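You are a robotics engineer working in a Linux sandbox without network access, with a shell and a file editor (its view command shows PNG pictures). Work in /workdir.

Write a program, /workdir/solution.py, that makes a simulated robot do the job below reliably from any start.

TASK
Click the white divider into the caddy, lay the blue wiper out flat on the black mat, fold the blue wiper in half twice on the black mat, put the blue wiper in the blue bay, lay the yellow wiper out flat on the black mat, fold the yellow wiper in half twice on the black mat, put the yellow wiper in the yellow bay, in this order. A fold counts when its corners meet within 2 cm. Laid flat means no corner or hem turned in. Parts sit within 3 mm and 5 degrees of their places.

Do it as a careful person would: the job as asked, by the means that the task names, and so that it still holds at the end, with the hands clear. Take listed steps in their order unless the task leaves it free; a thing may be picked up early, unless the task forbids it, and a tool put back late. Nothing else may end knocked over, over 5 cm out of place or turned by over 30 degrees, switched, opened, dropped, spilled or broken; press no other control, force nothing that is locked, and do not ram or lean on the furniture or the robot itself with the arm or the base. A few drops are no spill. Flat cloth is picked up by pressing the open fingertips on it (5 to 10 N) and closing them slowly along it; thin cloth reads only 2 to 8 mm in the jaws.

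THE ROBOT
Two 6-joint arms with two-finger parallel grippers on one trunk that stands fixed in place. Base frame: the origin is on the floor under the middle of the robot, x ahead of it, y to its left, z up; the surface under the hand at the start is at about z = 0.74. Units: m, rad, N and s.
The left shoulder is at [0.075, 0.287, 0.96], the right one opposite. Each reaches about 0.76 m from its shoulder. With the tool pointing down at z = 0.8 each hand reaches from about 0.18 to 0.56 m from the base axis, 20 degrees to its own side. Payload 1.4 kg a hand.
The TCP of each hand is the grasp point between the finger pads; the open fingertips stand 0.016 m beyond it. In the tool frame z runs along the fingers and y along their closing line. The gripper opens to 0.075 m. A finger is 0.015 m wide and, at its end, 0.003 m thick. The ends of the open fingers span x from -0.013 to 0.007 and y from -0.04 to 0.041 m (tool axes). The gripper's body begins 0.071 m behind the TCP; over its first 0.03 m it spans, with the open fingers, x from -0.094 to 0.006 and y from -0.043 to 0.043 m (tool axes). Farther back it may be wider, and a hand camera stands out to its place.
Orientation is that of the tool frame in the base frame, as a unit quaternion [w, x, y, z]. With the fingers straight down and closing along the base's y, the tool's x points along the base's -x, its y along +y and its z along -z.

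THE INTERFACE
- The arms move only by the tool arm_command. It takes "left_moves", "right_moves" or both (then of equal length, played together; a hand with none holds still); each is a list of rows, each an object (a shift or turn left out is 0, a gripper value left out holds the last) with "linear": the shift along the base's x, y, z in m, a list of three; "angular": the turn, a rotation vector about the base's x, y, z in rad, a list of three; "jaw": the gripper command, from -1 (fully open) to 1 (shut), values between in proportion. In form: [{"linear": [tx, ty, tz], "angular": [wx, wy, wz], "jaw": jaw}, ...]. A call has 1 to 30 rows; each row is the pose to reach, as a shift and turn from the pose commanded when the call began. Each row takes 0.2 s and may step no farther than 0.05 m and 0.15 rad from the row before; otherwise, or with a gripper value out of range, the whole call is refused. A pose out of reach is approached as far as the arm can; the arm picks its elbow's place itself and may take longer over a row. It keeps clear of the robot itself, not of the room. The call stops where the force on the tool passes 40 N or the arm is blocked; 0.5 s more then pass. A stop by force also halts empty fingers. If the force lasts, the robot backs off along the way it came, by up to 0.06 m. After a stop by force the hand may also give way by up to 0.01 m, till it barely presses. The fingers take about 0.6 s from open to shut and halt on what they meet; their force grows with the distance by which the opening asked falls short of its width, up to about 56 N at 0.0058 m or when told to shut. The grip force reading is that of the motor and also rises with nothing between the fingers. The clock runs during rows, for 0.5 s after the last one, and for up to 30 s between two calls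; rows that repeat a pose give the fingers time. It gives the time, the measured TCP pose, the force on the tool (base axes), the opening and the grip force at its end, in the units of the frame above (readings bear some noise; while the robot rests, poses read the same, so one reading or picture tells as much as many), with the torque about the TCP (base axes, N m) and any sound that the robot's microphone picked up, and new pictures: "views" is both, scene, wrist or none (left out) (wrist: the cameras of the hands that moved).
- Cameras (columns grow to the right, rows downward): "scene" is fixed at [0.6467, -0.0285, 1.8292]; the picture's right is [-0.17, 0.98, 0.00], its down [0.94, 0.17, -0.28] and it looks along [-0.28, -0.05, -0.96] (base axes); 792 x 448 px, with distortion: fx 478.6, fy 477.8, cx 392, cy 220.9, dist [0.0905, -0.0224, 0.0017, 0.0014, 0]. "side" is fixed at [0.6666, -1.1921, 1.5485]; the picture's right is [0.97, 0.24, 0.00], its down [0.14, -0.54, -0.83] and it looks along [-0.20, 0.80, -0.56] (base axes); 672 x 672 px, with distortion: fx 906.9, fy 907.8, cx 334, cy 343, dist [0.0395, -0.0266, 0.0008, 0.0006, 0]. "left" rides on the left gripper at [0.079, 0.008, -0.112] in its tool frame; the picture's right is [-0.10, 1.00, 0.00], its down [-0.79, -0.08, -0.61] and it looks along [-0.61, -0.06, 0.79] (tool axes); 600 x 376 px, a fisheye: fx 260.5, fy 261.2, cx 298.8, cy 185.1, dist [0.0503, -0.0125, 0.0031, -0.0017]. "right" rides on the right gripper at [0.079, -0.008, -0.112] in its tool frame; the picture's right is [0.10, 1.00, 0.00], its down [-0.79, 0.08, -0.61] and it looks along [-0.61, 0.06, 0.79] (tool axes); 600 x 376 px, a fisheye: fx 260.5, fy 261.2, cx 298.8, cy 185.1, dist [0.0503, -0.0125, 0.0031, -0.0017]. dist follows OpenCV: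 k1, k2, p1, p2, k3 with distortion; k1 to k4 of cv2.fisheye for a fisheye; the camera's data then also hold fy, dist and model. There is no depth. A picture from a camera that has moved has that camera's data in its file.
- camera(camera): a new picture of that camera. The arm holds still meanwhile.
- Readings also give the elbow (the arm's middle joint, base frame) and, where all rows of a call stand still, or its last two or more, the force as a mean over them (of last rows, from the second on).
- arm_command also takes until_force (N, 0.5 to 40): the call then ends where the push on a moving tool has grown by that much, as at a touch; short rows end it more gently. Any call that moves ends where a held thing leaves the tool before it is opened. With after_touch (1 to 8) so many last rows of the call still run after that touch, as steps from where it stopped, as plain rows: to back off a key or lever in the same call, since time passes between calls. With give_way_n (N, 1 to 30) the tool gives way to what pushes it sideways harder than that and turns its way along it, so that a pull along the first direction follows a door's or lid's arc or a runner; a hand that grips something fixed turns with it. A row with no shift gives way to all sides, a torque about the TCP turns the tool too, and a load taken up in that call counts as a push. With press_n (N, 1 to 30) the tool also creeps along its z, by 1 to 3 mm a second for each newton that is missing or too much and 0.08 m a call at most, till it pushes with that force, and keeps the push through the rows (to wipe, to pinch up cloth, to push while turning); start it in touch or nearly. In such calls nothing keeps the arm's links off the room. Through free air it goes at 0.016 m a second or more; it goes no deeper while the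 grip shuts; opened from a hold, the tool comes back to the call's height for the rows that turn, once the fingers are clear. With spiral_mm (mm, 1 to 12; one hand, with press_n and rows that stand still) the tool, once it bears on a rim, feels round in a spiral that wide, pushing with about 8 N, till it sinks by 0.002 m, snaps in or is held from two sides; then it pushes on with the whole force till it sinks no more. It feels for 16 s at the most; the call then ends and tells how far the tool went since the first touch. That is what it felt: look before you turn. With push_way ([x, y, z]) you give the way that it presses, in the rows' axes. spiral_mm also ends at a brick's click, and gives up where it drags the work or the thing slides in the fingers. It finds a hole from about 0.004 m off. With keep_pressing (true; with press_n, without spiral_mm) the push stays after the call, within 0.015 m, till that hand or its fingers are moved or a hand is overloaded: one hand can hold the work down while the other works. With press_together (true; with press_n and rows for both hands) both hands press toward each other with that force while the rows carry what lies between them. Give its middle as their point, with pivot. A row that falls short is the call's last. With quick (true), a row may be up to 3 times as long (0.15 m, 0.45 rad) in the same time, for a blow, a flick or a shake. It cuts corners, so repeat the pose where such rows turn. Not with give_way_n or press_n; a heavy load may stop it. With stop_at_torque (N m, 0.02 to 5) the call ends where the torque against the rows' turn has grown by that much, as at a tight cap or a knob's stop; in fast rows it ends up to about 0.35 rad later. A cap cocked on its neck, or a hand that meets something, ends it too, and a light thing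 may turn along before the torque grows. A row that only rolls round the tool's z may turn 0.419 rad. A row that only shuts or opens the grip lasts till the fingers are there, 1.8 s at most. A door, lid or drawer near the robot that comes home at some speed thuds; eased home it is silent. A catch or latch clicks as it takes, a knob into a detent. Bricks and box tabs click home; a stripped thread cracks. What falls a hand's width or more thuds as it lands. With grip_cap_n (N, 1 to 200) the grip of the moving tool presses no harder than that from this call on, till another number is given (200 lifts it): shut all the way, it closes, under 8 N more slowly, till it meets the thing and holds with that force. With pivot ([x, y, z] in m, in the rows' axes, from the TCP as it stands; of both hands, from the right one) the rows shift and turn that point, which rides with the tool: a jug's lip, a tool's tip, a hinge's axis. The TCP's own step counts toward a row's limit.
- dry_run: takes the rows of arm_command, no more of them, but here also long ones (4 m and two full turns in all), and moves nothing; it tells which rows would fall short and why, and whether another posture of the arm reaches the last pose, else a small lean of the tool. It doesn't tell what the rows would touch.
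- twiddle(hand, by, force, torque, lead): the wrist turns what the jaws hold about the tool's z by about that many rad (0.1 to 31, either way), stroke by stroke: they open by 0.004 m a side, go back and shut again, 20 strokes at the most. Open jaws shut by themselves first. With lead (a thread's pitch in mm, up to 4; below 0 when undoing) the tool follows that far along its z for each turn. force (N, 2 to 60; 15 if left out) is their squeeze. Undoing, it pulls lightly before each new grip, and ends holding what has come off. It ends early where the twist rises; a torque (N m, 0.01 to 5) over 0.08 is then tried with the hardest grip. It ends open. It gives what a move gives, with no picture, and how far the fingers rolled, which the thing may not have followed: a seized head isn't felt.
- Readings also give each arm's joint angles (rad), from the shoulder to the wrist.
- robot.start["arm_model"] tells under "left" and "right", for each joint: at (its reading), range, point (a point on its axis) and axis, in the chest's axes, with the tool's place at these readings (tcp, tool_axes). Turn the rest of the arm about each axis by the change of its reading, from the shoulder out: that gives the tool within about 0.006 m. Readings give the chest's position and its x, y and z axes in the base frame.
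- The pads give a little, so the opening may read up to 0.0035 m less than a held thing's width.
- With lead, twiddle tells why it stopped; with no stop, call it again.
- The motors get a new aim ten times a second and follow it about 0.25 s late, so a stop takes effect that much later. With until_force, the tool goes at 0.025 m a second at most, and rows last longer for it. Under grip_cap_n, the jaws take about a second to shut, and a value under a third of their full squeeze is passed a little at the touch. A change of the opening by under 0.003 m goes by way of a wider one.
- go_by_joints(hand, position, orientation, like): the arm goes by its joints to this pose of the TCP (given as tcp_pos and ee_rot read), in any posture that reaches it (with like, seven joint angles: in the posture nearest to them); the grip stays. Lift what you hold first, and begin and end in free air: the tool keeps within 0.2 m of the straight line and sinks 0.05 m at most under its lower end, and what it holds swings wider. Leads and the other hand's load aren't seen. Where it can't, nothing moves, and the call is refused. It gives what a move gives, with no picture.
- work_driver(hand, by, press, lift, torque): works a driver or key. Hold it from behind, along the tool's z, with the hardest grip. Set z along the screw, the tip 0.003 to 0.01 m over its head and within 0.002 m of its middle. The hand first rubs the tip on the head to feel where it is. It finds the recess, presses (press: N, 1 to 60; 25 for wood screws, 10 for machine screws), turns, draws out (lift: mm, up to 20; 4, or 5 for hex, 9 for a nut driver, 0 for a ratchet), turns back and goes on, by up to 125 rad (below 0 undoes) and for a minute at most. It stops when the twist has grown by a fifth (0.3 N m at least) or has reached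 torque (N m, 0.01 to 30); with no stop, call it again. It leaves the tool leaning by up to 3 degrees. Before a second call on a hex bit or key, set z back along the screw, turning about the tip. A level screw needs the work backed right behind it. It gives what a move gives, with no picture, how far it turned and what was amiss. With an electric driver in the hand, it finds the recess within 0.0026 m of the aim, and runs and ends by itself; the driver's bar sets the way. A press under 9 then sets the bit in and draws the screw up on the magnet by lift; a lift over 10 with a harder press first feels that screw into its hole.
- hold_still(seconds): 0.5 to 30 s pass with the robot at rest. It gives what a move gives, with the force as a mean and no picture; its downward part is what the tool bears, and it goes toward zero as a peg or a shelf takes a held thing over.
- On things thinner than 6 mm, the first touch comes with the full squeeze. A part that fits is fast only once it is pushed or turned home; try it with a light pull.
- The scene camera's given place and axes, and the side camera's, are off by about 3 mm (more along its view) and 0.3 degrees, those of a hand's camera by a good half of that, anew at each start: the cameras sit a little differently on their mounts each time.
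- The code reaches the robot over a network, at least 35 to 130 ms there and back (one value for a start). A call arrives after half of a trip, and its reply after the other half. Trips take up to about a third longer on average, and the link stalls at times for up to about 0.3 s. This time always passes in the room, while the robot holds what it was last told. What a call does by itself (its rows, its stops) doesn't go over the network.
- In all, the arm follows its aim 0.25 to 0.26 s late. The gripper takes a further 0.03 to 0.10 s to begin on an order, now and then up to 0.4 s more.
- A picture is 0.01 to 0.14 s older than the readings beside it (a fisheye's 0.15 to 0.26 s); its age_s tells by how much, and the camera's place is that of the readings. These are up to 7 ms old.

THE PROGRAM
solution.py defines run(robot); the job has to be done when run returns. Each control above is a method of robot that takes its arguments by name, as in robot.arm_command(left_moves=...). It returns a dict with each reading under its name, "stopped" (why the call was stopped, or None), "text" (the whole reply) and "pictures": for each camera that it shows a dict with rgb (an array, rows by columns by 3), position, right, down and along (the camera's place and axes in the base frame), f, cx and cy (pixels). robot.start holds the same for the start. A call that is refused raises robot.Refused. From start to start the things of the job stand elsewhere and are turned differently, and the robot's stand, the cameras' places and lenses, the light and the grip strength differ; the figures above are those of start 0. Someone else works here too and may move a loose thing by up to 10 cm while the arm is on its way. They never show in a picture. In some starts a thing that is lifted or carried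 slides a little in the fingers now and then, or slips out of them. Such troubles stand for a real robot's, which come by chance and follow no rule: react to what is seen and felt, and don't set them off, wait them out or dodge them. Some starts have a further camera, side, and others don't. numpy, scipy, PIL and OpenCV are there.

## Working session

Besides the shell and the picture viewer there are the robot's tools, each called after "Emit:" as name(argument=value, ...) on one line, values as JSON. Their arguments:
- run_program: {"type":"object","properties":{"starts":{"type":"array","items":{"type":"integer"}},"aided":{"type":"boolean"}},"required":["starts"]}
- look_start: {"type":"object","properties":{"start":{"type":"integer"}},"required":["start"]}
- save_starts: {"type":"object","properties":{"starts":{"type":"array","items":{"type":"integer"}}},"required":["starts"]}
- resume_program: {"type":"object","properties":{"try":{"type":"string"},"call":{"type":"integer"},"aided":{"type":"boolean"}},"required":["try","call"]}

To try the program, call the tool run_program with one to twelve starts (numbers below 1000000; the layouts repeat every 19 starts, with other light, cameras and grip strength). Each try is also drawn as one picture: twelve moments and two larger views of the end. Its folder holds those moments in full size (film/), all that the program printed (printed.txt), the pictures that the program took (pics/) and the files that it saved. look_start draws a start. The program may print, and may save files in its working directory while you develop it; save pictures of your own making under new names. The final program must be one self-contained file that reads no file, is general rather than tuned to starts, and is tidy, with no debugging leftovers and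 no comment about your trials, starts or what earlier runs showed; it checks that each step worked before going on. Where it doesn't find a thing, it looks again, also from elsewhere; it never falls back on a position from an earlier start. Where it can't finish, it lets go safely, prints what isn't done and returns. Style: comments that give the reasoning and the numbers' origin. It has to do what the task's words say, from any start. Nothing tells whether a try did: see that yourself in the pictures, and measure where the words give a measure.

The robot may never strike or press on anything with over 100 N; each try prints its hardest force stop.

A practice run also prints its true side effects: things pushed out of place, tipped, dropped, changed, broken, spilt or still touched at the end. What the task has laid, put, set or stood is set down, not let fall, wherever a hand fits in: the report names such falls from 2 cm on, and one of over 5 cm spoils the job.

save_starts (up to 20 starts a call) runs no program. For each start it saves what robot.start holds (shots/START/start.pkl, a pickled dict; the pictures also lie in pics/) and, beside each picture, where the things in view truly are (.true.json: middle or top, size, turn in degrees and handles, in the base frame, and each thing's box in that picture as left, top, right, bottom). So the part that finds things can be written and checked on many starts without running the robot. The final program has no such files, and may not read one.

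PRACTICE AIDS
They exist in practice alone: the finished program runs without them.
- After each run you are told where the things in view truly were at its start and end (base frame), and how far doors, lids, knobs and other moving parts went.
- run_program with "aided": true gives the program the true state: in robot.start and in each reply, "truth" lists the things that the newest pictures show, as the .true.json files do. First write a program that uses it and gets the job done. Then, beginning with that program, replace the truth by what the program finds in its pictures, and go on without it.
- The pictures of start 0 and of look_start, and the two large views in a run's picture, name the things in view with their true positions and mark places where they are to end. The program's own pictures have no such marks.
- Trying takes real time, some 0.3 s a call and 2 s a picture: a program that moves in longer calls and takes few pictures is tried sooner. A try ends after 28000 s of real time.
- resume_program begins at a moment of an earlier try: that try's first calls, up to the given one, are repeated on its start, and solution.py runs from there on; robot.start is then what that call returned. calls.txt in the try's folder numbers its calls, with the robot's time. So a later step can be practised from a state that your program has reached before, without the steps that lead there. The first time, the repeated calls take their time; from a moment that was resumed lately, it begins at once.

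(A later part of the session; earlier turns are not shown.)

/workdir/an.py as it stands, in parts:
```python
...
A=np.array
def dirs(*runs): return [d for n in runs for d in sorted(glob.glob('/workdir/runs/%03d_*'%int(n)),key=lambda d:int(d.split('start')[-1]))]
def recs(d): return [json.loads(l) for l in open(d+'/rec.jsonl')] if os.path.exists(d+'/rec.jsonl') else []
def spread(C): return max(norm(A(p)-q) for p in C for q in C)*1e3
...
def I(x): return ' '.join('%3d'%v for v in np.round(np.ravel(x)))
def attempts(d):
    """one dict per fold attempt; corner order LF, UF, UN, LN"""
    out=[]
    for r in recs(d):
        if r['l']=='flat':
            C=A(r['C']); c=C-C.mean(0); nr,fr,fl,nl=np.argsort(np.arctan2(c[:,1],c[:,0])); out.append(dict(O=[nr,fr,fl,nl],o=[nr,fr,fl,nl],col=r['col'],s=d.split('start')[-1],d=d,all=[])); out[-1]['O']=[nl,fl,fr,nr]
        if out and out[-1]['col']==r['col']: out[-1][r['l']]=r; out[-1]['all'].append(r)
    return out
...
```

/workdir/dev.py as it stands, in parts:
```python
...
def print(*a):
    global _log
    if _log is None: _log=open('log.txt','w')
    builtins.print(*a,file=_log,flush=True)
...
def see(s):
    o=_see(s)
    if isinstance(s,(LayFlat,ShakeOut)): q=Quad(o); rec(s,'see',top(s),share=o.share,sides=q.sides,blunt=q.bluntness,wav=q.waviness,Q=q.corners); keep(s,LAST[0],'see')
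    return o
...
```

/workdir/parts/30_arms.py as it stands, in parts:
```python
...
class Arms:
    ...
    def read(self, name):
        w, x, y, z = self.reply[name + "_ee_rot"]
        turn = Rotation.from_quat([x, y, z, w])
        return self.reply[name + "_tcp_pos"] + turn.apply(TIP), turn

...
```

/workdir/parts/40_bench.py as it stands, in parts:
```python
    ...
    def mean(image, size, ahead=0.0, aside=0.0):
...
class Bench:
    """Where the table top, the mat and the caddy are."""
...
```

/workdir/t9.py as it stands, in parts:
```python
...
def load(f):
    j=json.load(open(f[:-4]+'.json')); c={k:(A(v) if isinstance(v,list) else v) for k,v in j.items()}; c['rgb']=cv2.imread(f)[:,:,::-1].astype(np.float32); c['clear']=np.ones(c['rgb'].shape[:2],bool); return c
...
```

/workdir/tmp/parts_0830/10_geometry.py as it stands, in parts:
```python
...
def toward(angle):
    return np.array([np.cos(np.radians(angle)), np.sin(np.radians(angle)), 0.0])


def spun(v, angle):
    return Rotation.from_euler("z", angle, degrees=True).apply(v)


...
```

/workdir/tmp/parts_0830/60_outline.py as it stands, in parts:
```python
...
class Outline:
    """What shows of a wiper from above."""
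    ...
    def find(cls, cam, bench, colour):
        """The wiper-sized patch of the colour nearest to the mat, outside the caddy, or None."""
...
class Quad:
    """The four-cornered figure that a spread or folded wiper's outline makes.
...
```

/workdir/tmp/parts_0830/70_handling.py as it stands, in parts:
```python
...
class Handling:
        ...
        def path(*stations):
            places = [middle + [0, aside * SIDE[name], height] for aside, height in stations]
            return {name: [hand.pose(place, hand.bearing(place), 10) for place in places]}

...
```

```bash
cd /workdir; cat > tmp/zz.py <<'E'
import sys; sys.path.insert(0,'/workdir')
import an,re,numpy as np
from an import *
rows=[]
for d in dirs(*sys.argv[1:]):
    for k,a in enumerate(attempts(d)):
        if 'fold2' not in a: continue
        C=A(a['fold2']['C'])[a['o']]*1e3; F=A(a['flat']['C'])[a['o']]*1e3
        if spread(C[:,:2]/1e3)>22: continue
        st=[A(r['C'])[a['o']]*1e3 for r in a['all'] if r['l']=='stow'][1:]; e=st[-1] if st and st[-1][:,1].mean()<-200 else None
        rows.append((np.ptp(C[:,2]),'%s %4s%s =%2d/%2d flat z %s | z %s top %2d'%(d.split('/')[-1][:3],a['s'],a['col'][0],spread(C/1e3),spread(C[:,:2]/1e3),I(F[:,2]-743),I(C[:,2]-743),a['fold2']['top']*1e3-743)+(' | bay %2d/%2d z %s dx %s dy %s'%(spread(e/1e3),spread(e[:,:2]/1e3),I(e[:,2]-747),I((e-e[3]-C+C[3])[:3,0]),I((e-e[3]-C+C[3])[:3,1])) if e is not None else '')))
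print('\n'.join(r[1] for r in sorted(rows)))
E
python3 tmp/zz.py 264 265 273 278 279; cat tmp/pin2.py
```

```text
264  160y =14/14 flat z   1   1   4   1 | z   5   5   3   1 top 26 | bay 25/25 z   3   3   1  -1 dx  -8  -3   0 dy -16  -3  -1
273  186y =14/14 flat z   1   1   1   7 | z   5   5   3   1 top 21 | bay 10/ 9 z   5   2   0  -2 dx  -8  -3  -3 dy   5  -2   0
273  188y =13/13 flat z   1  11   1   1 | z   5   4   2   1 top 18 | bay 13/13 z   1   1  -1  -2 dx  -2  -4  -2 dy  -5   5   3
279  218b =15/15 flat z   1   7   3   1 | z   4   5   3   1 top 23 | bay  9/ 8 z   3   1   0  -2 dx  -4   1   0 dy   5  -3  -2
265  176b =20/20 flat z   1   2   1   3 | z   5   6   3   1 top 23 | bay 34/31 z   2  11  15   6 dx   0  -1   1 dy -18   1  -6
265  180y =12/11 flat z   6   1   7   1 | z  10   8   7   5 top 17 | bay 31/30 z   8   9   6   3 dx   3  -9  -1 dy -22  -8  -3
273  188b =10/10 flat z   1   1   4   1 | z   6   5   3   1 top 18 | bay  9/ 9 z   3   3   0  -2 dx  -3  -2  -2 dy  -6  -3  -2
278  204y =17/17 flat z   1   1   1   1 | z   5   6   1   1 top 17 | bay  9/ 8 z   5   3  -2  -2 dx  -1   2   0 dy   4  -5  -3
278  202y =10/10 flat z   5   1   3   7 | z   7   6   3   1 top 16 | bay 14/ 7 z  12  11   2  -2 dx  -6  -3   0 dy   5   0   1
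265  173b =11/10 flat z   1   1   1   2 | z   8   8   2   1 top 18 | bay 16/15 z   6  10   1  -2 dx  -3  -4   2 dy  -8   3   2
265  179y =12/10 flat z   1   1   4   1 | z   8   7   4   1 top 19 | bay 23/23 z   3   6   3   0 dx   7  -1   1 dy -27  -5  -4
265  181y =13/13 flat z   8   7   6   7 | z   8   6   6   1 top 22 | bay 27/26 z   4   2   5  -2 dx   7   4   3 dy -22 -14  -9
273  194b = 8/ 5 flat z   1   1   4   1 | z   8   7   5   1 top 19 | bay  7/ 5 z   5   4   2  -2 dx  -2   0  -1 dy   0   0  -1
279  211b =12/12 flat z   1   6   1   2 | z   8   6   2   1 top 23 | bay 14/12 z   7   8   0  -2 dx -12  -9  -3 dy  -4  -3   1
279  214b = 8/ 8 flat z   1   1  19   1 | z  11   9   7   4 top 16 | bay 12/ 6 z  12   9   7   0 dx  -2  -1  -2 dy   2   0  -2
265  176y = 9/ 9 flat z   4   6   1   1 | z  10   6   3   2 top 21 | bay 18/17 z   9   3   1   0 dx   1  -1  -1 dy -15  -3  -1
265  177y =14/14 flat z   1   6   1   7 | z   6   9   2   1 top 19 | bay 21/21 z   2   6  -1  -2 dx   1   1   0 dy -14  -5  -2
273  194y =12/ 9 flat z  10   7   2   1 | z   9   4   2   1 top 19 | bay 12/ 9 z   7   1   0  -2 dx   1   2   1 dy  -4  -1  -3
278  204b =13/13 flat z   1   1   1   1 | z   6   9   1   1 top 18 | bay 10/ 6 z   6   6  -1  -2 dx  -2   2   1 dy   7  -1  -1
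279  210b =18/16 flat z   1   1   3   1 | z   5   9   3   1 top 21 | bay 18/13 z   7  11   0  -2 dx  -3  -3  -1 dy   2  -6   0
264  162b =11/11 flat z   1   1  10   4 | z   6   5  10   1 top 21 | bay 22/22 z   3   1   8  -2 dx   2   5  -1 dy -12 -16  -7
264  164b =15/13 flat z   1   3   1   1 | z   9  10   3   1 top 16 | bay 28/28 z   5  13   3   2 dx  -2  -5  -2 dy -15   2   3
265  177b =19/18 flat z   1   6   9   1 | z   5  10   8   1 top 20 | bay 44/34 z   1  29  23  19 dx  12  -5  -1 dy -15  -8  -5
273  185b =16/14 flat z   1   1   7   1 | z  10  10   2   1 top 21 | bay 16/12 z   9   8  -1  -2 dx  -3   0   1 dy   4  -2   0
273  187b =14/12 flat z   1   1   2   1 | z  10   9   2   1 top 17 | bay 10/ 7 z   7   7   0  -2 dx   0  -1   0 dy   6   1   0
273  190b =14/10 flat z   1   9   1   2 | z  10   8   1   3 top 20 | bay 18/15 z   9   4  -1  -1 dx   0  -3  -1 dy  -8  -1  -3
278  202b =11/ 8 flat z   1   2   1   1 | z  10   8   2   1 top 19 | bay 10/ 5 z   8   6  -1  -2 dx  -3  -2   0 dy   2   2  -1
279  208b =17/14 flat z   1   1   1   1 | z   8  10   1   1 top 21 | bay 14/11 z   7   7  -1  -2 dx  -2   0  -1 dy   0  -4  -1
279  210y =14/14 flat z  11   3   1   1 | z  11   5   2   2 top 20
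265  172b =13/11 flat z   1   1   1   2 | z   5  11   3   1 top 19 | bay 34/30 z   1  22  15   6 dx   4  -6  -1 dy -25 -12  -5
265  175y =13/12 flat z  12   6   2   1 | z  11   6   3   1 top 20 | bay 29/29 z  11  15  23  14 dx  18   2  -1 dy -13   2  -8
265  178b =12/11 flat z   1   6   2   1 | z  11   9   2   1 top 21 | bay 17/14 z   8  10   1  -2 dx -10  -6   1 dy -12  -8  -3
265  180b =15/14 flat z   1   1   1   2 | z   7  11   2   1 top 17 | bay 28/27 z   5  21  14   7 dx  -3  -9  -1 dy -16  -3  -3
265  183y =16/16 flat z   1   1   9   6 | z  10  11   7   1 top 18 | bay 19/18 z   6   9   5  -2 dx  -2   2   1 dy -12  -9  -7
273  196b =17/17 flat z   1   1   1   1 | z   8  11   2   1 top 24 | bay 12/11 z   6   5  -1  -2 dx  -6  -2   0 dy   4  -1   1
264  162y =12/ 8 flat z   1   5   6  11 | z  12  10  12   1 top 23 | bay 19/18 z   4   4  10  -2 dx  -3  -4  -2 dy -13  -8  -3
264  169b =15/15 flat z   1   1   4   1 | z  12  10   3   1 top 17 | bay 21/18 z   9   9   1  -2 dx   2   5   0 dy  -8 -10  -2
265  172y =18/14 flat z  11   4   3   1 | z  12   4   2   1 top 21 | bay 28/26 z  11   4   2   0 dx   7  -3   0 dy -32  -9  -5
265  175b =21/21 flat z   1   1  11   2 | z   7  12  12   1 top 17 | bay 40/40 z   3   9  11  -2 dx  -4   0   0 dy -23 -26  -6
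273  186b =17/17 flat z   1   1   4   1 | z  12  12   3   1 top 20 | bay 15/11 z   8   8   1  -2 dx  -3  -2  -2 dy   4  -2   1
273  192y =13/ 7 flat z   5   1   8   1 | z  14  11   4   2 top 19 | bay 10/ 8 z   7   9   1  -1 dx  -3  -3   0 dy  -5   1   1
265  181b =16/11 flat z   1   1   1   3 | z  14  13   3   1 top 21 | bay 34/34 z   6  17   4  -2 dx   0  -4   0 dy -24   0   0
279  211y =23/21 flat z   7   1   6  10 | z  14  14   7   1 top 22 | bay 20/19 z  11   9   2  -2 dx   4   3   7 dy  -2   5   4
264  168b =18/18 flat z   1   1   1   1 | z  13  15   3   1 top 22 | bay 19/18 z  10  13   4   3 dx  -3   1   2 dy  -7  -5  -1
265  173y =17/13 flat z   6   1   7  11 | z  15  12   2   1 top 22 | bay 57/57 z  -2  11   7  -2 dx  25   2   1 dy -47 -10  -8
273  184y =17/13 flat z   9   1   4  11 | z  15   4   3   1 top 17 | bay 16/12 z  12   1   0  -2 dx   0   3   1 dy   0  -3   0
278  206b =20/14 flat z   1   1   1   1 | z  12  15   2   1 top 20 | bay 17/12 z  10  10  -1  -2 dx  -4   1  -2 dy   4  -2   1
278  207b =17/14 flat z   1   1   1   9 | z  15  15   2   1 top 23 | bay 16/ 8 z  12  11  -2  -2 dx  -2   1  -3 dy   5  -1   3
264  163y =22/19 flat z   1   1   1   3 | z  16  14   2   1 top 21 | bay 28/27 z   6  13   0  -2 dx -20  -2  -4 dy  -9  -2  -2
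264  165y =20/14 flat z  10   1   5   4 | z  16   6   4   1 top 16 | bay 31/31 z  11   6  13  10 dx -17  -5   0 dy -11  -9  -1
264  161b =21/20 flat z   1   1   1   1 | z  12  17   1   1 top 17 | bay 30/29 z   6  13  13   8 dx  -2   0  -2 dy -14 -11   1
264  169y =19/12 flat z   8   1   1   4 | z  17  16   2   1 top 27
265  183b =22/19 flat z   1   1   1   1 | z  17  13   2   1 top 20 | bay 24/21 z  12  10   1   1 dx  -3   0   1 dy -27 -21 -19
273  192b =18/14 flat z   1   2   1   1 | z  21  19   5  10 top 21 | bay 17/15 z  12  13   3   1 dx  -4  -6  -6 dy -12  -2  -5
273  196y =23/17 flat z  11   5   1   9 | z  17   1   1   1 top 22 | bay 22/18 z  14   1  -1  -2 dx  -7  -4  -1 dy  -3  -3  -2
278  198b =22/16 flat z   1   3   6   1 | z  17  17   2   1 top 17 | bay 18/10 z  15  14  -1  -2 dx  -5  -3   0 dy   5   2  -2
279  208y =20/15 flat z   8   6  16   3 | z  18   9   3   1 top 18
264  160b =23/19 flat z   1   1   1   1 | z  12  19   3   1 top 22 | bay 30/29 z   5  13   1  -2 dx  -6   2  -2 dy -22 -14  -1
273  184b =18/ 7 flat z   1   4   1   1 | z  19  17   2   1 top 19 | bay 18/ 8 z  16  14  -1  -2 dx  -2  -1  -3 dy   0  -1  -1
278  201b =22/13 flat z   1  20   7   1 | z  19   1   3   1 top 20
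278  207y =20/13 flat z   9   2   1   3 | z  19  11   2   1 top 20 | bay 18/ 8 z  16  10   0  -2 dx  -3   0  -1 dy   6   0   1
265  174b =20/10 flat z  13   1   4   4 | z  20   7   2   1 top 20 | bay 30/27 z  16   8   2  -2 dx  -2  -4  -3 dy -18  -1  -1
278  203b =20/17 flat z  11   7  13   2 | z  23  11  14   4 top 23 | bay 21/21 z  22   8   7   1 dx  -5  -2   0 dy   2   2 -16
273  189y =21/13 flat z   1   1   7   2 | z  21  14   3   1 top 21
import sys; sys.path.insert(0,'/workdir')
from an import *
rows=[]
for d in dirs(*sys.argv[1:]):
    T=open(d+'/log.txt').read(); seen=set()
    for a in attempts(d):
        if 'fold1' not in a or 'hung1' not in a or a['col'] in seen: continue
        seen.add(a['col']); V=re.search('VARIANT '+a['col']+' (.)',T)[1]; C=A(a['flat']['C'])[a['o']]
        o='%s.%s %s%s odd@%d sh%3d ang%3d'%(d.split('/')[-1][:3],V,a['s'],a['col'][0],1-a['o'][0]%2,a['flat']['shear']*1e3 if 'shear' in a['flat'] else (norm(np.diff(A(a['flat']['Q'])[[0,2]],axis=0))-norm(np.diff(A(a['flat']['Q'])[[1,3]],axis=0)))*707,a['flat']['angle'])
        m=re.search(r'^#%d .*'%(a['pinching_l']['call']+1),T,re.M)[0]; g=re.findall(r'gap ([\d.]+) g(\d+)',m)
        for k,(h,(n,f)) in enumerate((('l',(3,2)),('r',(0,1)))):
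            r=a['pinching_'+h]; C=A(r['C'])[a['o']]; F=A(a['fold1']['C'])[a['o']]; H=A(a['hung1']['C'])[a['o']]; e=C[f]-C[n]; e/=norm(e); t=A(r['tip'])-(C[n]+C[f])/2
            o+=' | %s off%3d in%3d len%4d g%s/%-2s hung%4d dy%4d dx%4d f1%4d'%(h,t@e*1e3,abs(np.cross(e,t)[2])*1e3,norm(C[f]-C[n])*1e3,*g[k],(H[n]-H[f])[2]*1e3,(H[f]-H[n])[1]*1e3,(H[f]-H[n])[0]*1e3,(F[f]-F[n])[0]*1e3)
        rows.append(o+' top %d'%(a['fold1']['top']*1e3-743))
print('\n'.join(sorted(rows)))
```

```bash
cd /workdir; cat > tmp/pin3.py <<'E'
import sys; sys.path.insert(0,'/workdir')
from an import *
rows=[];X=[]
for d in dirs(*sys.argv[1:]):
    T=open(d+'/log.txt').read(); seen=set()
    for a in attempts(d):
        if 'fold2' not in a or a['col'] in seen: continue
        seen.add(a['col']); V=re.search('VARIANT '+a['col']+' (.)',T)[1]; C=A(a['flat']['C'])[a['o']]; run=d.split('/')[-1][:3]
        c=a['flat']['call']; m=re.search(r'^#%d .*'%(c+3),T,re.M)[0]
        if abs(float(re.search(r'gap ([\d.]+)',m)[1])-40)>2: continue
        sh=(norm(C[2]-C[0])-norm(C[3]-C[1]))*707
        o='%s.%s %s%s o%d sh%3d a%3d'%(run,V,a['s'],a['col'][0],1-a['o'][0]%2,sh,a['flat']['angle'])
        m=re.search(r'^#%d .*'%(c+4),T,re.M)[0]; g=re.findall(r'gap ([\d.]+) g(\d+)',m); F=A(a['fold1']['C'])[a['o']]; E=A(a['fold2']['C'])[a['o']]
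        for k,(h,(n,f)) in enumerate((('l',(3,2)),('r',(0,1)))):
            o+=' |'
            if 'pinching_l' in a: r=a['pinching_'+h]; C=A(r['C'])[a['o']]; e=C[f]-C[n]; e/=norm(e); t=A(r['tip'])-(C[n]+C[f])/2; o+='off%3d in%3d'%(round(t@e*1e3),abs(np.cross(e,t)[2])*1e3)
            else: o+=' '*12
            o+=' L%d g%s/%-2s d%s e%s'%(norm(C[f]-C[n])*1e3,*g[k],I((F[f]-F[n])[:2]*1e3),I((E[f]-E[n])[:2]*1e3))
        rows.append((1-a['o'][0]%2,(E[1]-E[0])[0],o+' |m%s =%d'%(I((E[:2]-E[2:]).mean(0)[:2]*1e3),spread(E[:,:2]))))
print('\n'.join(r[2] for r in sorted(rows)))
E
python3 tmp/pin3.py 264 265 273 278
```

```text
273.1 191b o0 sh  7 a  0 |off -3 in 16 L280 g2.1/57 d -1 -10 e  0  -9 |off  4 in 17 L277 g2.0/58 d-30 -10 e-48  38 |m-10  24 =61
265.2 182b o0 sh  5 a -4 |off -1 in 16 L280 g2.2/57 d -4  -8 e -1  -7 |off  1 in 16 L279 g2.3/57 d -8  -6 e-34  36 |m -2   8 =49
265.3 179b o0 sh  8 a -1 |off -1 in 16 L282 g1.7/59 d -3  -6 e -4  -4 |off  3 in 15 L280 g2.0/59 d -4  -2 e-18  22 |m-13   9 =29
264.1 161b o0 sh  7 a  1 |off -2 in 18 L280 g1.8/53 d  1  -2 e  1  -1 |off  1 in 16 L277 g2.3/53 d  2   4 e-16  13 |m -3  -8 =20
273.1 189b o0 sh  9 a  2 |off -1 in 13 L283 g1.9/59 d  0  -9 e -1  -4 |off  1 in 17 L272 g2.9/16 d-16  -2 e-16  19 |m -1   9 =24
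264.0 160b o0 sh -4 a  0 |off  2 in 16 L281 g1.9/59 d -4  -7 e -3  -3 |off  1 in 17 L283 g2.5/59 d  3   0 e-15  12 |m -6   1 =19
278.0 200b o0 sh -5 a  0 |off  1 in 15 L276 g1.9/57 d -6 -17 e-16 -10 |off  1 in 16 L285 g3.5/7  d-19  -7 e-13  15 |m  9   6 =24
264.0 168b o0 sh  0 a -5 |off -1 in 15 L283 g2.4/14 d -4  -3 e -2  -2 |off -1 in 16 L276 g2.6/59 d -5  -2 e-10  15 |m -6  -2 =18
265.0 177y o0 sh  6 a  0 |off -2 in 15 L286 g2.2/56 d  2  -1 e  1   2 |off  4 in 16 L283 g2.9/10 d  3   7 e-10  10 |m  2   0 =14
278.0 206b o0 sh  3 a  0 |off -1 in 14 L282 g2.1/59 d -5  -7 e -5  -5 |off  0 in 15 L278 g2.2/59 d -3  -2 e-10  11 |m -4   5 =14
264.1 163y o0 sh -3 a  2 |off  6 in 15 L276 g1.8/58 d  3 -12 e  0  -8 |off  0 in 16 L282 g1.8/57 d  1   2 e -9  17 |m  3  -3 =19
264.1 169b o0 sh  1 a  0 |off  3 in 15 L286 g2.9/10 d  1  -4 e  0  -2 |off  0 in 16 L278 g2.6/8  d -1   1 e -9  12 |m -2  -3 =15
265.0 183y o0 sh  4 a  2 |off -1 in 19 L282 g2.8/8  d -1   1 e -1   3 |off  0 in 15 L280 g2.2/56 d 12   1 e -9  14 |m  0  -1 =16
265.1 177b o0 sh  4 a  0 |off  1 in 14 L283 g2.1/56 d -1  -3 e -1   0 |off  3 in 18 L280 g2.3/56 d 12   2 e -8  17 |m -3  -2 =18
273.0 185y o0 sh 13 a  1 |off -1 in 16 L278 g2.6/8  d -5   2 e -2   4 |off  4 in 17 L274 g2.2/52 d  5  11 e -8  10 |m -6  19 =28
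273.0 186b o0 sh 10 a  0 |off  1 in 16 L284 g2.0/55 d  0   5 e  0   5 |off  2 in 15 L275 g2.3/55 d 10  11 e -8  15 |m -1   1 =17
265.2 178b o0 sh  7 a -1 |off  0 in 17 L281 g1.8/58 d -2   0 e -1   1 |off  4 in 15 L280 g2.1/57 d  2   9 e -7   9 |m  4   2 =11
265.3 183b o0 sh  6 a -2 |off  0 in 14 L274 g1.9/56 d -6  -5 e -7  -2 |off  2 in 17 L279 g2.0/56 d  2   8 e -7   4 |m -8  11 =19
273.0 196b o0 sh  3 a  1 |off  2 in 19 L274 g2.6/21 d  1  -3 e -2   1 |off  0 in 16 L281 g3.0/7  d  3   3 e -7  16 |m  4   3 =17
264.0 164b o0 sh -4 a -1 |off  2 in 16 L281 g1.8/56 d  1  -8 e -1  -4 |off  1 in 15 L284 g1.9/56 d  3   1 e -6   9 |m -2  -6 =13
273.1 185b o0 sh  9 a  0 |off  1 in 17 L284 g2.8/7  d -2   3 e -2   5 |off -1 in 15 L274 g2.2/53 d -1   7 e -6   9 |m -2   6 =14
278.0 198b o0 sh  4 a  0 |off  2 in 16 L275 g2.0/59 d -5 -10 e -9  -4 |off  1 in 15 L269 g2.2/59 d -1   7 e -5   7 |m  8  -5 =16
265.0 172b o0 sh 12 a -3 |off -3 in 17 L279 g1.7/57 d -1   3 e  0   5 |off  2 in 14 L272 g3.3/10 d 12   0 e -4  11 |m -4  -2 =11
273.0 188b o0 sh 13 a  1 |off  2 in 14 L284 g2.1/52 d  3   6 e  3   7 |off -1 in 16 L279 g2.1/52 d  2   7 e -4   6 |m  2   3 =10
273.0 192b o0 sh -3 a  1 |off -2 in 20 L280 g2.8/14 d 22 -15 e 18  -7 |off  0 in 16 L281 g2.1/55 d  0 -10 e -4  20 |m 26 -15 =47
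273.0 194b o0 sh 11 a  1 |off  1 in 15 L285 g2.2/58 d  1   4 e  0   5 |off  1 in 15 L275 g2.2/58 d -1   7 e -4   3 |m  2   1 =5
265.0 176b o0 sh 11 a -1 |off -1 in 15 L281 g2.2/55 d -1   5 e -1   6 |off  0 in 17 L279 g2.0/55 d  3   7 e -3   6 |m  6 -13 =20
265.0 180b o0 sh  4 a -1 |off  2 in 17 L284 g2.3/53 d  0   2 e  1   3 |off -2 in 17 L284 g2.9/9  d  4   4 e -3   8 |m  4  -8 =14
265.1 173b o0 sh  5 a -3 |off  1 in 16 L273 g2.6/10 d -8   1 e -7   3 |off  1 in 17 L277 g2.2/55 d  4   7 e -3   4 |m  4  -2 =10
265.1 181b o0 sh 13 a  0 |off -2 in 17 L277 g2.1/57 d -1   4 e -1   5 |off  1 in 16 L275 g2.1/57 d  2   8 e -3   3 |m  4  -6 =11
273.1 186y o0 sh -3 a  0 |off -2 in 17 L280 g2.4/55 d  3  -2 e  3   0 |off -1 in 15 L283 g2.0/55 d  8   0 e -2  14 |m  8   3 =14
273.0 190b o0 sh 13 a -3 |off -3 in 17 L281 g2.8/10 d  0   4 e -1   6 |off -2 in 15 L277 g2.5/11 d  3   4 e -1   5 |m  3  -5 =10
278.0 202b o0 sh  0 a  0 |off  3 in 15 L275 g1.9/56 d  2  -3 e -2   2 |off  1 in 16 L280 g2.2/56 d  1   6 e -1   3 |m  7  -2 =8
278.0 204b o0 sh  9 a  0 |off -1 in 15 L281 g2.2/53 d -3   3 e -2   5 |off  1 in 16 L278 g1.9/53 d  7   5 e -1  13 |m -2  -2 =13
265.3 175b o0 sh  2 a  3 |off  3 in 15 L279 g2.1/58 d  0   3 e -1   4 |off -4 in 12 L262 g3.0/10 d 11  -6 e  0  21 |m-10  -6 =21
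273.0 184b o0 sh -2 a  4 |off  2 in 14 L283 g2.6/15 d -3  -6 e -5  -3 |off  3 in 17 L281 g2.5/59 d  2   4 e  0   2 |m  0   5 =7
273.1 187b o0 sh  8 a  0 |off -1 in 17 L280 g2.7/12 d -3   2 e -3   4 |off  3 in 15 L272 g2.1/59 d  0   6 e  1  10 |m  4  -4 =12
278.0 207y o0 sh  2 a  1 |off -2 in 16 L278 g2.3/52 d  1  -3 e  1  -1 |off -2 in 14 L272 g2.1/52 d  4   5 e  1  13 |m  1  -2 =13
273.0 187y o0 sh-12 a  3 |off -1 in 12 L266 g1.8/59 d 22 -22 e 33 -10 |off -5 in 16 L280 g2.1/59 d 11 -25 e  2  32 |m  5   6 =34
264.0 165y o0 sh -3 a  0 |off  0 in 16 L286 g2.0/59 d -1   1 e -1   1 |off -2 in 14 L281 g2.1/59 d  9   1 e  2  12 |m -2  -8 =14
264.1 165b o0 sh  1 a -4 |off  0 in 17 L274 g2.7/9  d  3  -5 e  4  -3 |off -3 in 14 L277 g2.2/60 d  3   0 e  2   6 |m 14 -20 =28
273.1 196y o0 sh  0 a -2 |off -4 in 16 L282 g2.7/8  d  1   2 e  0   5 |off  0 in 15 L276 g2.2/56 d 12   5 e  3  17 |m -3   3 =17
273.1 184y o0 sh  0 a  0 |off -4 in 21 L278 g2.1/59 d  1   3 e  1   3 |off -3 in 15 L278 g1.9/59 d 11  -1 e  5  13 |m  1   5 =13
265.2 174b o0 sh  3 a  1 |off -3 in 17 L281 g2.2/51 d  2   4 e  1   6 |off -5 in 14 L278 g1.9/51 d  6   4 e  7   8 |m  4  -3 =10
264.1 168y o0 sh-24 a  0 |off  2 in 19 L277 g1.9/59 d -5  -8 e -1   1 |off-16 in  8 L264 g2.0/59 d 28 -27 e 17  38 |m -7 -13 =41
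273.0 189y o1 sh 20 a  1 |off -1 in 15 L282 g2.8/9  d  2   2 e  1   3 |off  0 in 12 L272 g2.8/13 d -6  15 e-10  -9 |m  2  -3 =13
265.3 173y o1 sh 25 a  2 |off -1 in 19 L277 g2.8/5  d  4   2 e  0   7 |off -1 in 14 L273 g2.8/11 d  1  11 e -7  -6 |m  4  -8 =13
265.1 178y o1 sh 11 a -4 |off  2 in 17 L282 g2.1/58 d 13   3 e 11   5 |off  1 in 15 L283 g2.1/58 d  0   5 e -5  -3 |m 18  -9 =26
265.1 180y o1 sh  5 a  0 |off  2 in 18 L280 g2.8/6  d  3   0 e  1   3 |off -2 in 17 L284 g3.1/6  d  1   5 e -5   0 |m  4  -9 =11
265.3 176y o1 sh 13 a  3 |off  1 in 15 L282 g1.9/55 d  0   2 e -1   3 |off  2 in 16 L285 g2.1/55 d  2  10 e -5  -4 |m -4  -3 =9
265.1 175y o1 sh 18 a -1 |off -3 in 18 L279 g1.8/58 d  5   6 e  3   8 |off -1 in 13 L276 g1.8/58 d  1   8 e -4  -3 |m  4  -7 =12
273.1 188y o1 sh 15 a -1 |off -1 in 17 L281 g2.0/52 d  3   1 e  2   1 |off  4 in 15 L277 g2.1/52 d  1   7 e -3  -3 |m 10   0 =13
265.2 179y o1 sh 14 a  1 |off  1 in 17 L282 g3.3/6  d  3   3 e  1   5 |off -2 in 16 L273 g2.0/59 d  0  10 e -3  -3 |m  5   4 =10
273.1 192y o1 sh  2 a  3 |off  3 in 20 L282 g2.9/6  d  3   1 e  1   3 |off  1 in 13 L282 g2.9/9  d  1   4 e -3  -1 |m  5  -1 =7
264.0 162y o1 sh  7 a  3 |off  0 in 14 L279 g2.6/8  d  2   1 e  2   2 |off  1 in 15 L286 g2.3/57 d  6   6 e -2  -1 |m  0  -7 =8
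265.2 172y o1 sh  8 a -2 |off  0 in 14 L282 g2.1/57 d  3   6 e  1   8 |off -3 in 15 L285 g2.3/57 d  0   7 e -2  -2 |m  7   7 =14
265.2 181y o1 sh 11 a  0 |off -3 in 17 L281 g2.3/57 d  0   8 e -1   8 |off  0 in 14 L286 g2.1/56 d  0   6 e -2  -4 |m  8  -6 =13
273.1 194y o1 sh  9 a  0 |off  2 in 16 L283 g2.1/58 d  7   3 e  1   8 |off  0 in 14 L286 g2.2/58 d  0   7 e -2  -3 |m  7   0 =9
265.0 174y o1 sh 11 a  0 |off  0 in 17 L285 g2.3/51 d-16  14 e-17  17 |off -2 in 14 L280 g2.0/51 d  2  17 e -1 -12 |m 12 -19 =38
```

```bash
cd /workdir; cat > tmp/shr.py <<'E'
import sys; sys.path.insert(0,'/workdir')
from an import *
rows=[]
sh=lambda C:(norm((C[2]-C[0])[:2])-norm((C[3]-C[1])[:2]))*707
for d in dirs(*sys.argv[1:]):
    R={r['i']:r for r in recs(d)}; o=''; seen=set()
    for l in open(d+'/log.txt'):
        m=re.match(r'REC (\d+) (see|flat)',l)
        if m and 'C' in R[int(m[1])]:
            r=R[int(m[1])]; C=A(r['C']); c=C-C.mean(0); k=np.argsort(np.arctan2(c[:,1],c[:,0]))
            if m[2]=='flat':
                if r['col'] not in seen: rows.append('o%d %s %s%s '%(1-k[0]%2,d.split('/')[-1][:3],d.split('start')[-1],r['col'][0])+o)
                seen.add(r['col']); o=''
            elif r['share']>.85: o+=' (%d/%d)'%(sh(A(r['Q'])),sh(C[k]))
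        elif l.startswith('TEST hang'): o=''
        elif l.startswith('TEST smooth'): o+=' '+''.join(re.findall(r'\d',l.split(']')[0]))
print('\n'.join(sorted(rows)))
E
python3 tmp/shr.py 265 273 278 279 | cut -c1-120
```

```text
o0 265 172b  (-8/-23) 30 (-5/-19) 21 (-3/-9) 20 (15/12)
o0 265 173b  (-20/-53) 21 (-15/-19) 20 (10/5)
o0 265 174b  (-1/-10) 21 (-2/-8) 20 (18/8) 30 (10/2)
o0 265 175b  (-10/-30) 30 (0/-22) 21 (-1/-19) 21 (-2/-21) 309 (-1/-17) 21 (0/-15) 309 (0/-15) 21 (0/-15) 20 (23/2)
o0 265 176b  (-4/-8) 21 (0/-6) 30 (-2/-4) 20 (18/11)
o0 265 177b  (-10/-26) 30 (-6/-22) 21 (-6/-16) 21 (-7/-12) 20 (11/4)
o0 265 177y  (-8/-5) 21 (-1/0) 30 (-1/-2) 20 (6/5) 20 (7/6)
o0 265 178b  (-11/-11) 30 (-7/-7) 20 (10/7)
o0 265 179b  (-11/-22) 30 (-7/-14) 21 (-6/-10) 20 (10/5) 20 (14/8)
o0 265 180b  (-13/-13) 30 (-9/-10) 21 (-8/-9) 20 (3/2) 20 (8/4)
o0 265 181b  (-10/-11) 30 (-6/-7) 20 (5/5) 20 (13/13)
o0 265 182b  (-33/-33) 30 (-6/-10) 21 (-7/-11) 20 (5/2) 20 (9/5)
o0 265 183b  (-12/-22) 30 (-5/-13) 21 (-5/-12) 20 (7/0) 30 (0/-7) 21 (4/-4) 20 (16/6)
o0 265 183y  (-8/-8) 30 (0/-2) 21 (5/1) 20 (5/3) 20 (6/4)
o0 273 184b  (-10/-20) 30 (-15/-20) 21 (-10/-19) 30 (-7/-13) 20 (7/-1) 30 (5/-2) 20 (5/-2)
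o0 273 184y  (4/0) 21 (0/-2) 30 (0/-5) 20 (20/12) 31 (8/0)
o0 273 185b  (-12/-9) 30 (-6/-4) 20 (6/7) 20 (10/9)
o0 273 185y  (0/-1) 30 (1/-1) 20 (8/4) 21 (6/0) 30 (8/2) 20 (15/13)
o0 273 186b  (-9/-7) 30 (-7/-4) 20 (9/10)
o0 273 186y  (3/-8) 21 (0/-7) 20 (21/11) 31 (4/-3)
o0 273 187b  (-9/-13) 30 (-10/-10) 20 (5/3) 21 (6/4) 20 (11/8)
o0 273 187y  (9/-15) 21 (4/-17) 30 (2/-19) 30 (1/-19) 219 (2/-17) 30 (1/-19) 219 (2/-17) 30 (1/-19) 219 (2/-18) 30 (1/-2
o0 273 188b  (-5/-5) 30 (-3/-3) 20 (15/13)
o0 273 189b  (-12/-12) 30 (-8/-9) 20 (8/4) 21 (7/5) 20 (10/9)
o0 273 190b  (-2/0) 21 (0/0) 30 (0/0) 20 (18/13)
o0 273 191b  (-9/-12) 30 (-6/-8) 20 (8/7) 20 (8/7)
o0 273 192b  (-13/-14) 30 (-9/-11) 20 (-4/-5) 20 (0/-3)
o0 273 193b  (-14/-32) 30 (-10/-23) 21 (-8/-23) 21 (-10/-25) 309 (-5/-22) 21 (-5/-20) 309 (-3/-20) 21 (-6/-19) 20 (17/0)
o0 273 194b  (-3/-5) 30 (-4/-3) 20 (5/6) 20 (12/11)
o0 273 196b  (-10/-10) 30 (-7/-11) 20 (10/6) 21 (4/0) 30 (7/2) 20 (7/3)
o0 273 196y  (-2/-6) 21 (0/-6) 30 (-1/-9) 21 (-1/-8) 30 (-2/-9) 20 (21/10) 31 (9/0)
o0 278 195b  (-8/-7) 30 (-5/-4) 20 (4/3)
o0 278 197b  (9/6) 30 (-2/-6) 21 (-3/-6) 21 (-5/-9) 20 (14/8)
o0 278 198b  (-6/-15) 30 (-8/-14) 21 (-6/-13) 30 (-7/-14) 219 (-2/-10) 30 (-3/-10) 20 (13/4)
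o0 278 198y  (0/-12) 30 (0/-13) 21 (1/-12) 30 (0/-13) 21 (0/-12) 20 (18/2)
o0 278 200b  (-13/-21) 30 (-9/-17) 20 (11/0) 30 (6/-5)
o0 278 201b  (-11/-20) 30 (-7/-13) 20 (14/4)
o0 278 202b  (-4/-12) 30 (-7/-10) 20 (11/4) 30 (5/2) 21 (5/0)
o0 278 202y  (-2/-5) 21 (0/0) 20 (14/10)
o0 278 203b  (-19/-17) 30 (-11/-8) 20 (9/9)
o0 278 204b  (-17/-16) 30 (-9/-9) 20 (6/5) 21 (2/0) 20 (11/9)
o0 278 204y  (0/-7) 20 (16/7)
o0 278 205b  (-6/-7) 30 (-3/-2) 20 (12/11)
o0 278 206b  (-8/-26) 30 (-4/-22) 21 (-3/-18) 21 (-2/-14) 30 (-4/-6) 20 (13/6) 30 (10/3)
o0 278 206y  (4/-19) 21 (0/-21) 30 (0/-20) 30 (-2/-21) 219 (-2/-19) 30 (-2/-20) 219 (-2/-20) 30 (-1/-21) 219 (-3/-20) 30
o0 278 207b  (-8/-9) 30 (-4/-7) 20 (9/5)
o0 278 207y  (-6/-15) 30 (-4/-12) 20 (14/8) 21 (10/4) 30 (7/2)
o0 279 208b  (-15/-18) 30 (-8/-12) 20 (14/8) 21 (8/7)
o0 279 208y  (-8/-12) 30 (-3/-8) 20 (19/10) 21 (14/4)
o0 279 209b  (0/-13) 21 (-3/-13) 30 (-4/-14) 21 (-4/-15) 30 (-6/-15) 21 (-5/-16) 20 (12/0)
o0 279 210b  (-11/-10) 30 (-7/-7) 20 (5/4)
o0 279 211b  (-6/-14) 30 (-7/-8) 20 (3/2)
o0 279 212b  (-13/-27) 30 (-11/-22) 21 (-10/-15) 21 (-9/-9) 20 (12/10)
o0 279 212y  (-11/-13) 21 (-6/-7) 20 (13/8)
o0 279 213b  (-2/-8) 30 (-6/-6) 20 (10/8)
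o0 279 214b  (-8/-11) 21 (-1/-5) 20 (12/7)
o0 279 216b  (-16/-23) 30 (-5/-5) 20 (-5/-4) 20 (10/10)
o0 279 218b  (-2/-4) 21 (-3/-1) 20 (14/11)
o0 279 219b  (-8/-8) 30 (-5/-4) 20 (15/14)
o1 265 172y  (8/14) 21 (5/7) 20 (21/19) 31 (8/8)
o1 265 173y  (1/11) 21 (4/12) 30 (3/11) 20 (21/25)
o1 265 174y  (13/17) 21 (5/8) 30 (4/7) 20 (7/11) 20 (9/11)
o1 265 175y  (7/11) 21 (1/7) 20 (18/18)
o1 265 176y  (13/13) 21 (4/7) 30 (3/4) 20 (18/21) 30 (8/12) 20 (16/19) 30 (10/13)
o1 265 178y  (30/44) 21 (0/5) 20 (22/22) 31 (9/11)
o1 265 179y  (1/6) 30 (3/7) 20 (11/14)
o1 265 180y  (6/14) 21 (6/9) 20 (20/19) 31 (0/4) 30 (4/5)
o1 265 181y  (7/13) 21 (4/9) 20 (20/20) 31 (8/11)
o1 273 188y  (-2/2) 30 (2/3) 20 (11/15) 30 (5/8) 21 (7/9) 20 (13/16)
o1 273 189y  (2/10) 30 (3/10) 21 (4/11) 30 (3/9) 219 (1/8) 30 (1/10) 21 (1/8) 20 (13/20)
o1 273 192y  (2/8) 21 (5/9) 20 (22/19) 31 (0/2)
o1 273 194y  (9/11) 21 (4/6) 20 (21/18) 31 (6/8)
o1 278 203y  (12/7) 30 (4/4) 20 (19/17)
o1 279 210y  (16/13) 21 (6/6)
o1 279 211y  (9/16) 21 (4/12) 20 (16/21)
o1 279 213y  (-1/-1) 30 (-3/-1) 20 (8/10)
o1 279 214y  (8/9) 21 (4/5) 20 (17/16)
o1 279 215b  (1/7) 21 (0/4) 20 (16/18)
o1 279 215y  (6/13) 21 (4/11) 20 (11/17)
o1 279 216y  (14/13) 21 (1/3) 20 (10/9)
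o1 279 218y  (10/13) 21 (4/8) 20 (11/12)
o1 279 219y  (-2/6) 21 (4/3) 20 (18/13)
```

```bash
cd /workdir; cat > tmp/shr2.py <<'E'
import sys; sys.path.insert(0,'/workdir')
from dev import *
import an
from multiprocessing import Pool
sh=lambda C:(norm((C[2]-C[0])[:2])-norm((C[3]-C[1])[:2]))*707
def one(d):
    rows=[];R={r['i']:r for r in an.recs(d)}; o=[]; stop=False; n={}
    for l in open(d+'/log.txt'):
        m=re.match(r'REC (\d+) (see|flat)',l)
        if m and 'C' in R[int(m[1])]:
            r=R[int(m[1])]; C=A(r['C']); c=C-C.mean(0); k=np.argsort(np.arctan2(c[:,1],c[:,0]))
            if m[2]=='flat':
                n[r['col']]=n.get(r['col'],0)+1
                if o: o=A(o); rows.append((o[-1,1],'o%d %s%s.%d first %s last %s mean %s'%(1-k[0]%2,d.split('start')[-1],r['col'][0],n[r['col']],an.I(o[0]),an.I(o[-1]),an.I(o.mean(0)))))
                o=[]
            elif r['share']>.85 and not stop:
                cam,T,b=pickle.load(open(glob.glob(d+'/k%03d_*see.pkl'%r['i'])[0],'rb')); B=Bench.__new__(Bench); B.__dict__=b
                ol=Outline.find(cam,B,r['col']); q=Quad(ol); e=[np.ptp(ol.points@toward(a)) for a in q.outs[:2]]
                p=spun(ol.view.points[ol.mask]-ol.middle,-q.angle); mom=(p[:,0]*p[:,1]).mean()*12/.285*1e3
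                o.append([q.shear*1e3,(e[0]-e[1])*707,mom,sh(C[k])])
        elif l.startswith('TEST hang'): o=[]; stop=False
        elif l.startswith(('TEST smooth [2, 0]','TEST smooth [3, 1]')): stop=True
    return rows
rows=sum(Pool(8).map(one,an.dirs(*sys.argv[1:])),[])
builtins.print('\n'.join(r[1] for r in sorted(rows) if -8<r[0]<9 or (r[0]>0)!=(r[1][1]=='1')),len(rows))
E
python3 tmp/shr2.py 264 265 273 278 279
```

```text
o0 166b.1 first   0  -3  -3 -11 last  -2  -8  -6 -11 mean  -2  -7  -5 -12
o0 178b.1 first -12 -12 -10 -12 last  -7  -8  -7  -7 mean -10 -10  -9 -10
o0 181b.1 first -11 -11  -9 -12 last  -7  -8  -6  -8 mean  -9  -9  -7 -10
o0 198y.1 first   1  -7  -2 -12 last   0  -8  -2 -12 mean   0  -8  -2 -13
o0 160b.1 first -12 -12 -12 -11 last  -5  -8  -6  -8 mean  -8 -10  -8  -9
o0 207b.1 first  -8 -11  -9 -10 last  -5  -7  -6  -7 mean  -7  -9  -7  -8
o0 191b.1 first  -9 -12 -10 -13 last  -6  -7  -6  -8 mean  -8 -10  -8 -10
o0 161b.1 first -11 -10 -12 -12 last  -8  -7  -8  -7 mean  -9  -9  -9 -10
o0 175b.1 first -10 -20 -11 -31 last   1  -7  -4 -16 mean  -2 -11  -6 -20
o0 212y.1 first -11 -12 -12 -14 last  -7  -7  -8  -7 mean  -9 -10 -10 -10
o0 168b.1 first -10 -10 -11  -9 last  -6  -7  -7  -6 mean  -8  -8  -9  -7
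o0 206b.1 first  -9 -17 -11 -27 last  -4  -6  -5  -7 mean  -5 -11  -7 -18
o0 219b.1 first  -8  -9  -9  -8 last  -5  -6  -7  -4 mean  -7  -8  -8  -6
o0 186y.1 first   4  -6  -1  -9 last   1  -6  -2  -8 mean   2  -6  -1  -8
o0 189b.2 first  -1  -7  -2  -7 last   5  -6   1  -9 mean   0  -9  -1 -10
o0 216b.1 first -17 -19 -15 -24 last  -6  -6  -6  -5 mean -11 -13 -10 -14
o0 167b.1 first  -8 -12 -13 -13 last  -5  -6  -7  -7 mean  -6  -8  -9  -9
o0 198y.2 first   4  -6  -1 -11 last   2  -6   1 -12 mean   2  -7  -1 -13
o0 162b.1 first  -5  -6  -7  -8 last  -5  -6  -6  -6 mean  -5  -6  -6  -7
o0 160y.1 first -30 -26 -23 -46 last  -2  -6  -4  -6 mean -12 -13 -11 -24
o0 184y.1 first   5  -2   3   0 last   0  -6  -1  -5 mean   2  -3   1  -3
o0 208y.1 first  -9  -9  -7 -13 last  -4  -5  -4  -9 mean  -6  -7  -6 -11
o0 174b.1 first  -1  -4  -2 -10 last  -2  -5  -3  -9 mean  -2  -4  -3  -9
o0 205b.3 first  -3 -10  -4 -11 last  -3  -5  -1  -3 mean  -5 -11  -4 -10
o0 195b.1 first  -9  -7  -9  -8 last  -6  -5  -6  -5 mean  -7  -6  -7  -6
o0 163b.1 first -14 -10 -12  -8 last  -8  -5  -6  -5 mean -11  -7  -9  -6
o0 186b.1 first -10  -6  -9  -7 last  -8  -5  -6  -5 mean  -9  -5  -8  -6
o0 185b.1 first -12  -7 -13  -9 last  -6  -4  -8  -5 mean  -9  -6 -10  -7
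o0 197b.2 first   8   2   3  -2 last  -1  -4  -2  -5 mean   2  -2   0  -4
o0 176b.1 first  -4  -9  -6  -9 last  -2  -4  -4  -4 mean  -2  -6  -5  -7
o0 207b.2 first  -3  -5  -3  -6 last  -4  -4  -4  -3 mean  -4  -5  -3  -4
o0 214b.1 first  -8 -10  -9 -11 last  -2  -4  -3  -6 mean  -5  -7  -6  -9
o0 202y.2 first   3  -5  -4  -6 last   0  -4  -2  -4 mean   2  -4  -3  -5
o0 185y.2 first  -9 -17  -9 -42 last   5  -4   3 -17 mean   1  -7   1 -22
o1 213y.1 first  -2  -3  -3  -1 last  -4  -4  -3  -2 mean  -3  -3  -3  -1
o0 205b.1 first  -7  -6  -4  -8 last  -3  -4  -1  -3 mean  -5  -5  -3  -5
o0 170y.1 first  -8 -12 -10 -13 last  -3  -3  -3  -3 mean  -5  -9  -7 -10
o0 200b.2 first  -2  -1  -1  -6 last  -1  -3  -1  -8 mean  -1  -3  -1  -8
o0 188b.1 first  -5  -6  -7  -6 last  -3  -3  -4  -3 mean  -4  -5  -5  -4
o0 218b.1 first  -3  -4  -4  -5 last  -3  -3  -4  -2 mean  -3  -3  -4  -3
o0 177y.1 first  -9  -8  -7  -5 last  -2  -3  -3  -2 mean  -4  -5  -4  -2
o0 194b.1 first  -4  -5  -7  -5 last  -5  -3  -6  -3 mean  -4  -4  -7  -4
o0 167y.1 first   2  -4  -1  -5 last  -1  -2  -1  -4 mean   0  -4  -2  -5
o1 192b.2 first  -2  -4  -4  -8 last   1  -2   0  -1 mean  -4  -5  -4  -6
o1 195b.3 first   5  -2   1   1 last   3  -2   0  -2 mean   6  -1   2   1
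o0 169b.1 first  -5  -1  -5  -1 last  -3  -2  -4  -3 mean  -4  -2  -4  -2
o0 164y.1 first  -1  -7  -2 -10 last  -1  -2  -1  -4 mean  -1  -4  -1  -7
o0 205b.2 first   0   1   3  -6 last  -1  -1   1  -2 mean  -1   0   2  -4
o0 165y.1 first   1  -5   0  -6 last   4   0   3  -4 mean   2  -2   2  -5
o0 202y.1 first  -2  -2  -1  -5 last   0   0   0   0 mean  -1  -1   0  -3
o0 185y.1 first   1   1   2  -1 last   1   1   2  -1 mean   1   1   2  -1
o0 190b.1 first  -3   1   6   0 last   0   1   4  -1 mean  -1   0   4   0
o1 188y.1 first  -3   0   0   2 last   3   1   2   4 mean   0   0   1   3
o1 216y.1 first  15  11  12  13 last   2   1   3   3 mean   9   6   7   8
o0 169y.1 first   4   6   6   3 last   1   2   4   1 mean   3   4   5   2
o0 183y.1 first  -8  -6  -5  -8 last   6   2   4   2 mean  -1  -1   0  -3
o1 214y.1 first   9   7   8  10 last   4   4   4   5 mean   6   6   6   8
o1 219y.1 first  -2   4   1   7 last   4   4   3   4 mean   1   4   2   5
o1 161y.1 first   0   4   4   5 last   2   4   4   4 mean   0   4   4   4
o1 178y.1 first  30  37  29  44 last   0   4   0   5 mean  15  21  15  25
o1 215b.1 first   1   7   1   8 last  -1   5   0   5 mean   0   6   1   6
o1 203y.1 first  13   9   9   8 last   4   5   4   4 mean   9   7   6   6
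o1 194y.1 first   9   9   8  11 last   5   5   5   6 mean   7   7   6   9
o1 175y.1 first   8  11   6  12 last   1   5   3   7 mean   4   8   5  10
o1 176y.1 first  14  11  10  14 last   3   5   3   5 mean   7   8   6   9
o0 195b.2 first  23  15  17  16 last   6   6   5   5 mean  14  10  11  11
o1 179y.1 first   2   5   3   7 last   3   6   5   8 mean   3   5   4   7
o1 218y.1 first  10   8   8  13 last   4   7   6   9 mean   7   8   7  11
o1 181y.1 first   8  10  10  14 last   5   7   6  10 mean   7   8   8  12
o1 193b.3 first  11  17  10  35 last   0   7  -1  26 mean   4  12   3  29
o1 210y.1 first  16  16  13  14 last   7   8   7   7 mean  12  12  10  10
o1 174y.1 first  14  18  13  17 last   4   8   6   8 mean   8  11   8  11
o1 189y.1 first   3   8   6  10 last   2   8   4   9 mean   3   9   5  10
o1 172y.1 first   8  13   9  14 last   5   8   6   8 mean   6  11   8  11
o1 211y.1 first  10  14  11  17 last   4   8   6  13 mean   7  11   9  15
o1 180y.1 first   6   8   7  14 last   7   8   7  10 mean   7   8   7  12
o1 215y.1 first   6  12  10  14 last   5   9   7  11 mean   6  10   8  12
o1 173y.1 first   2  10   4  12 last   3   9   6  12 mean   3  10   6  12 123
```

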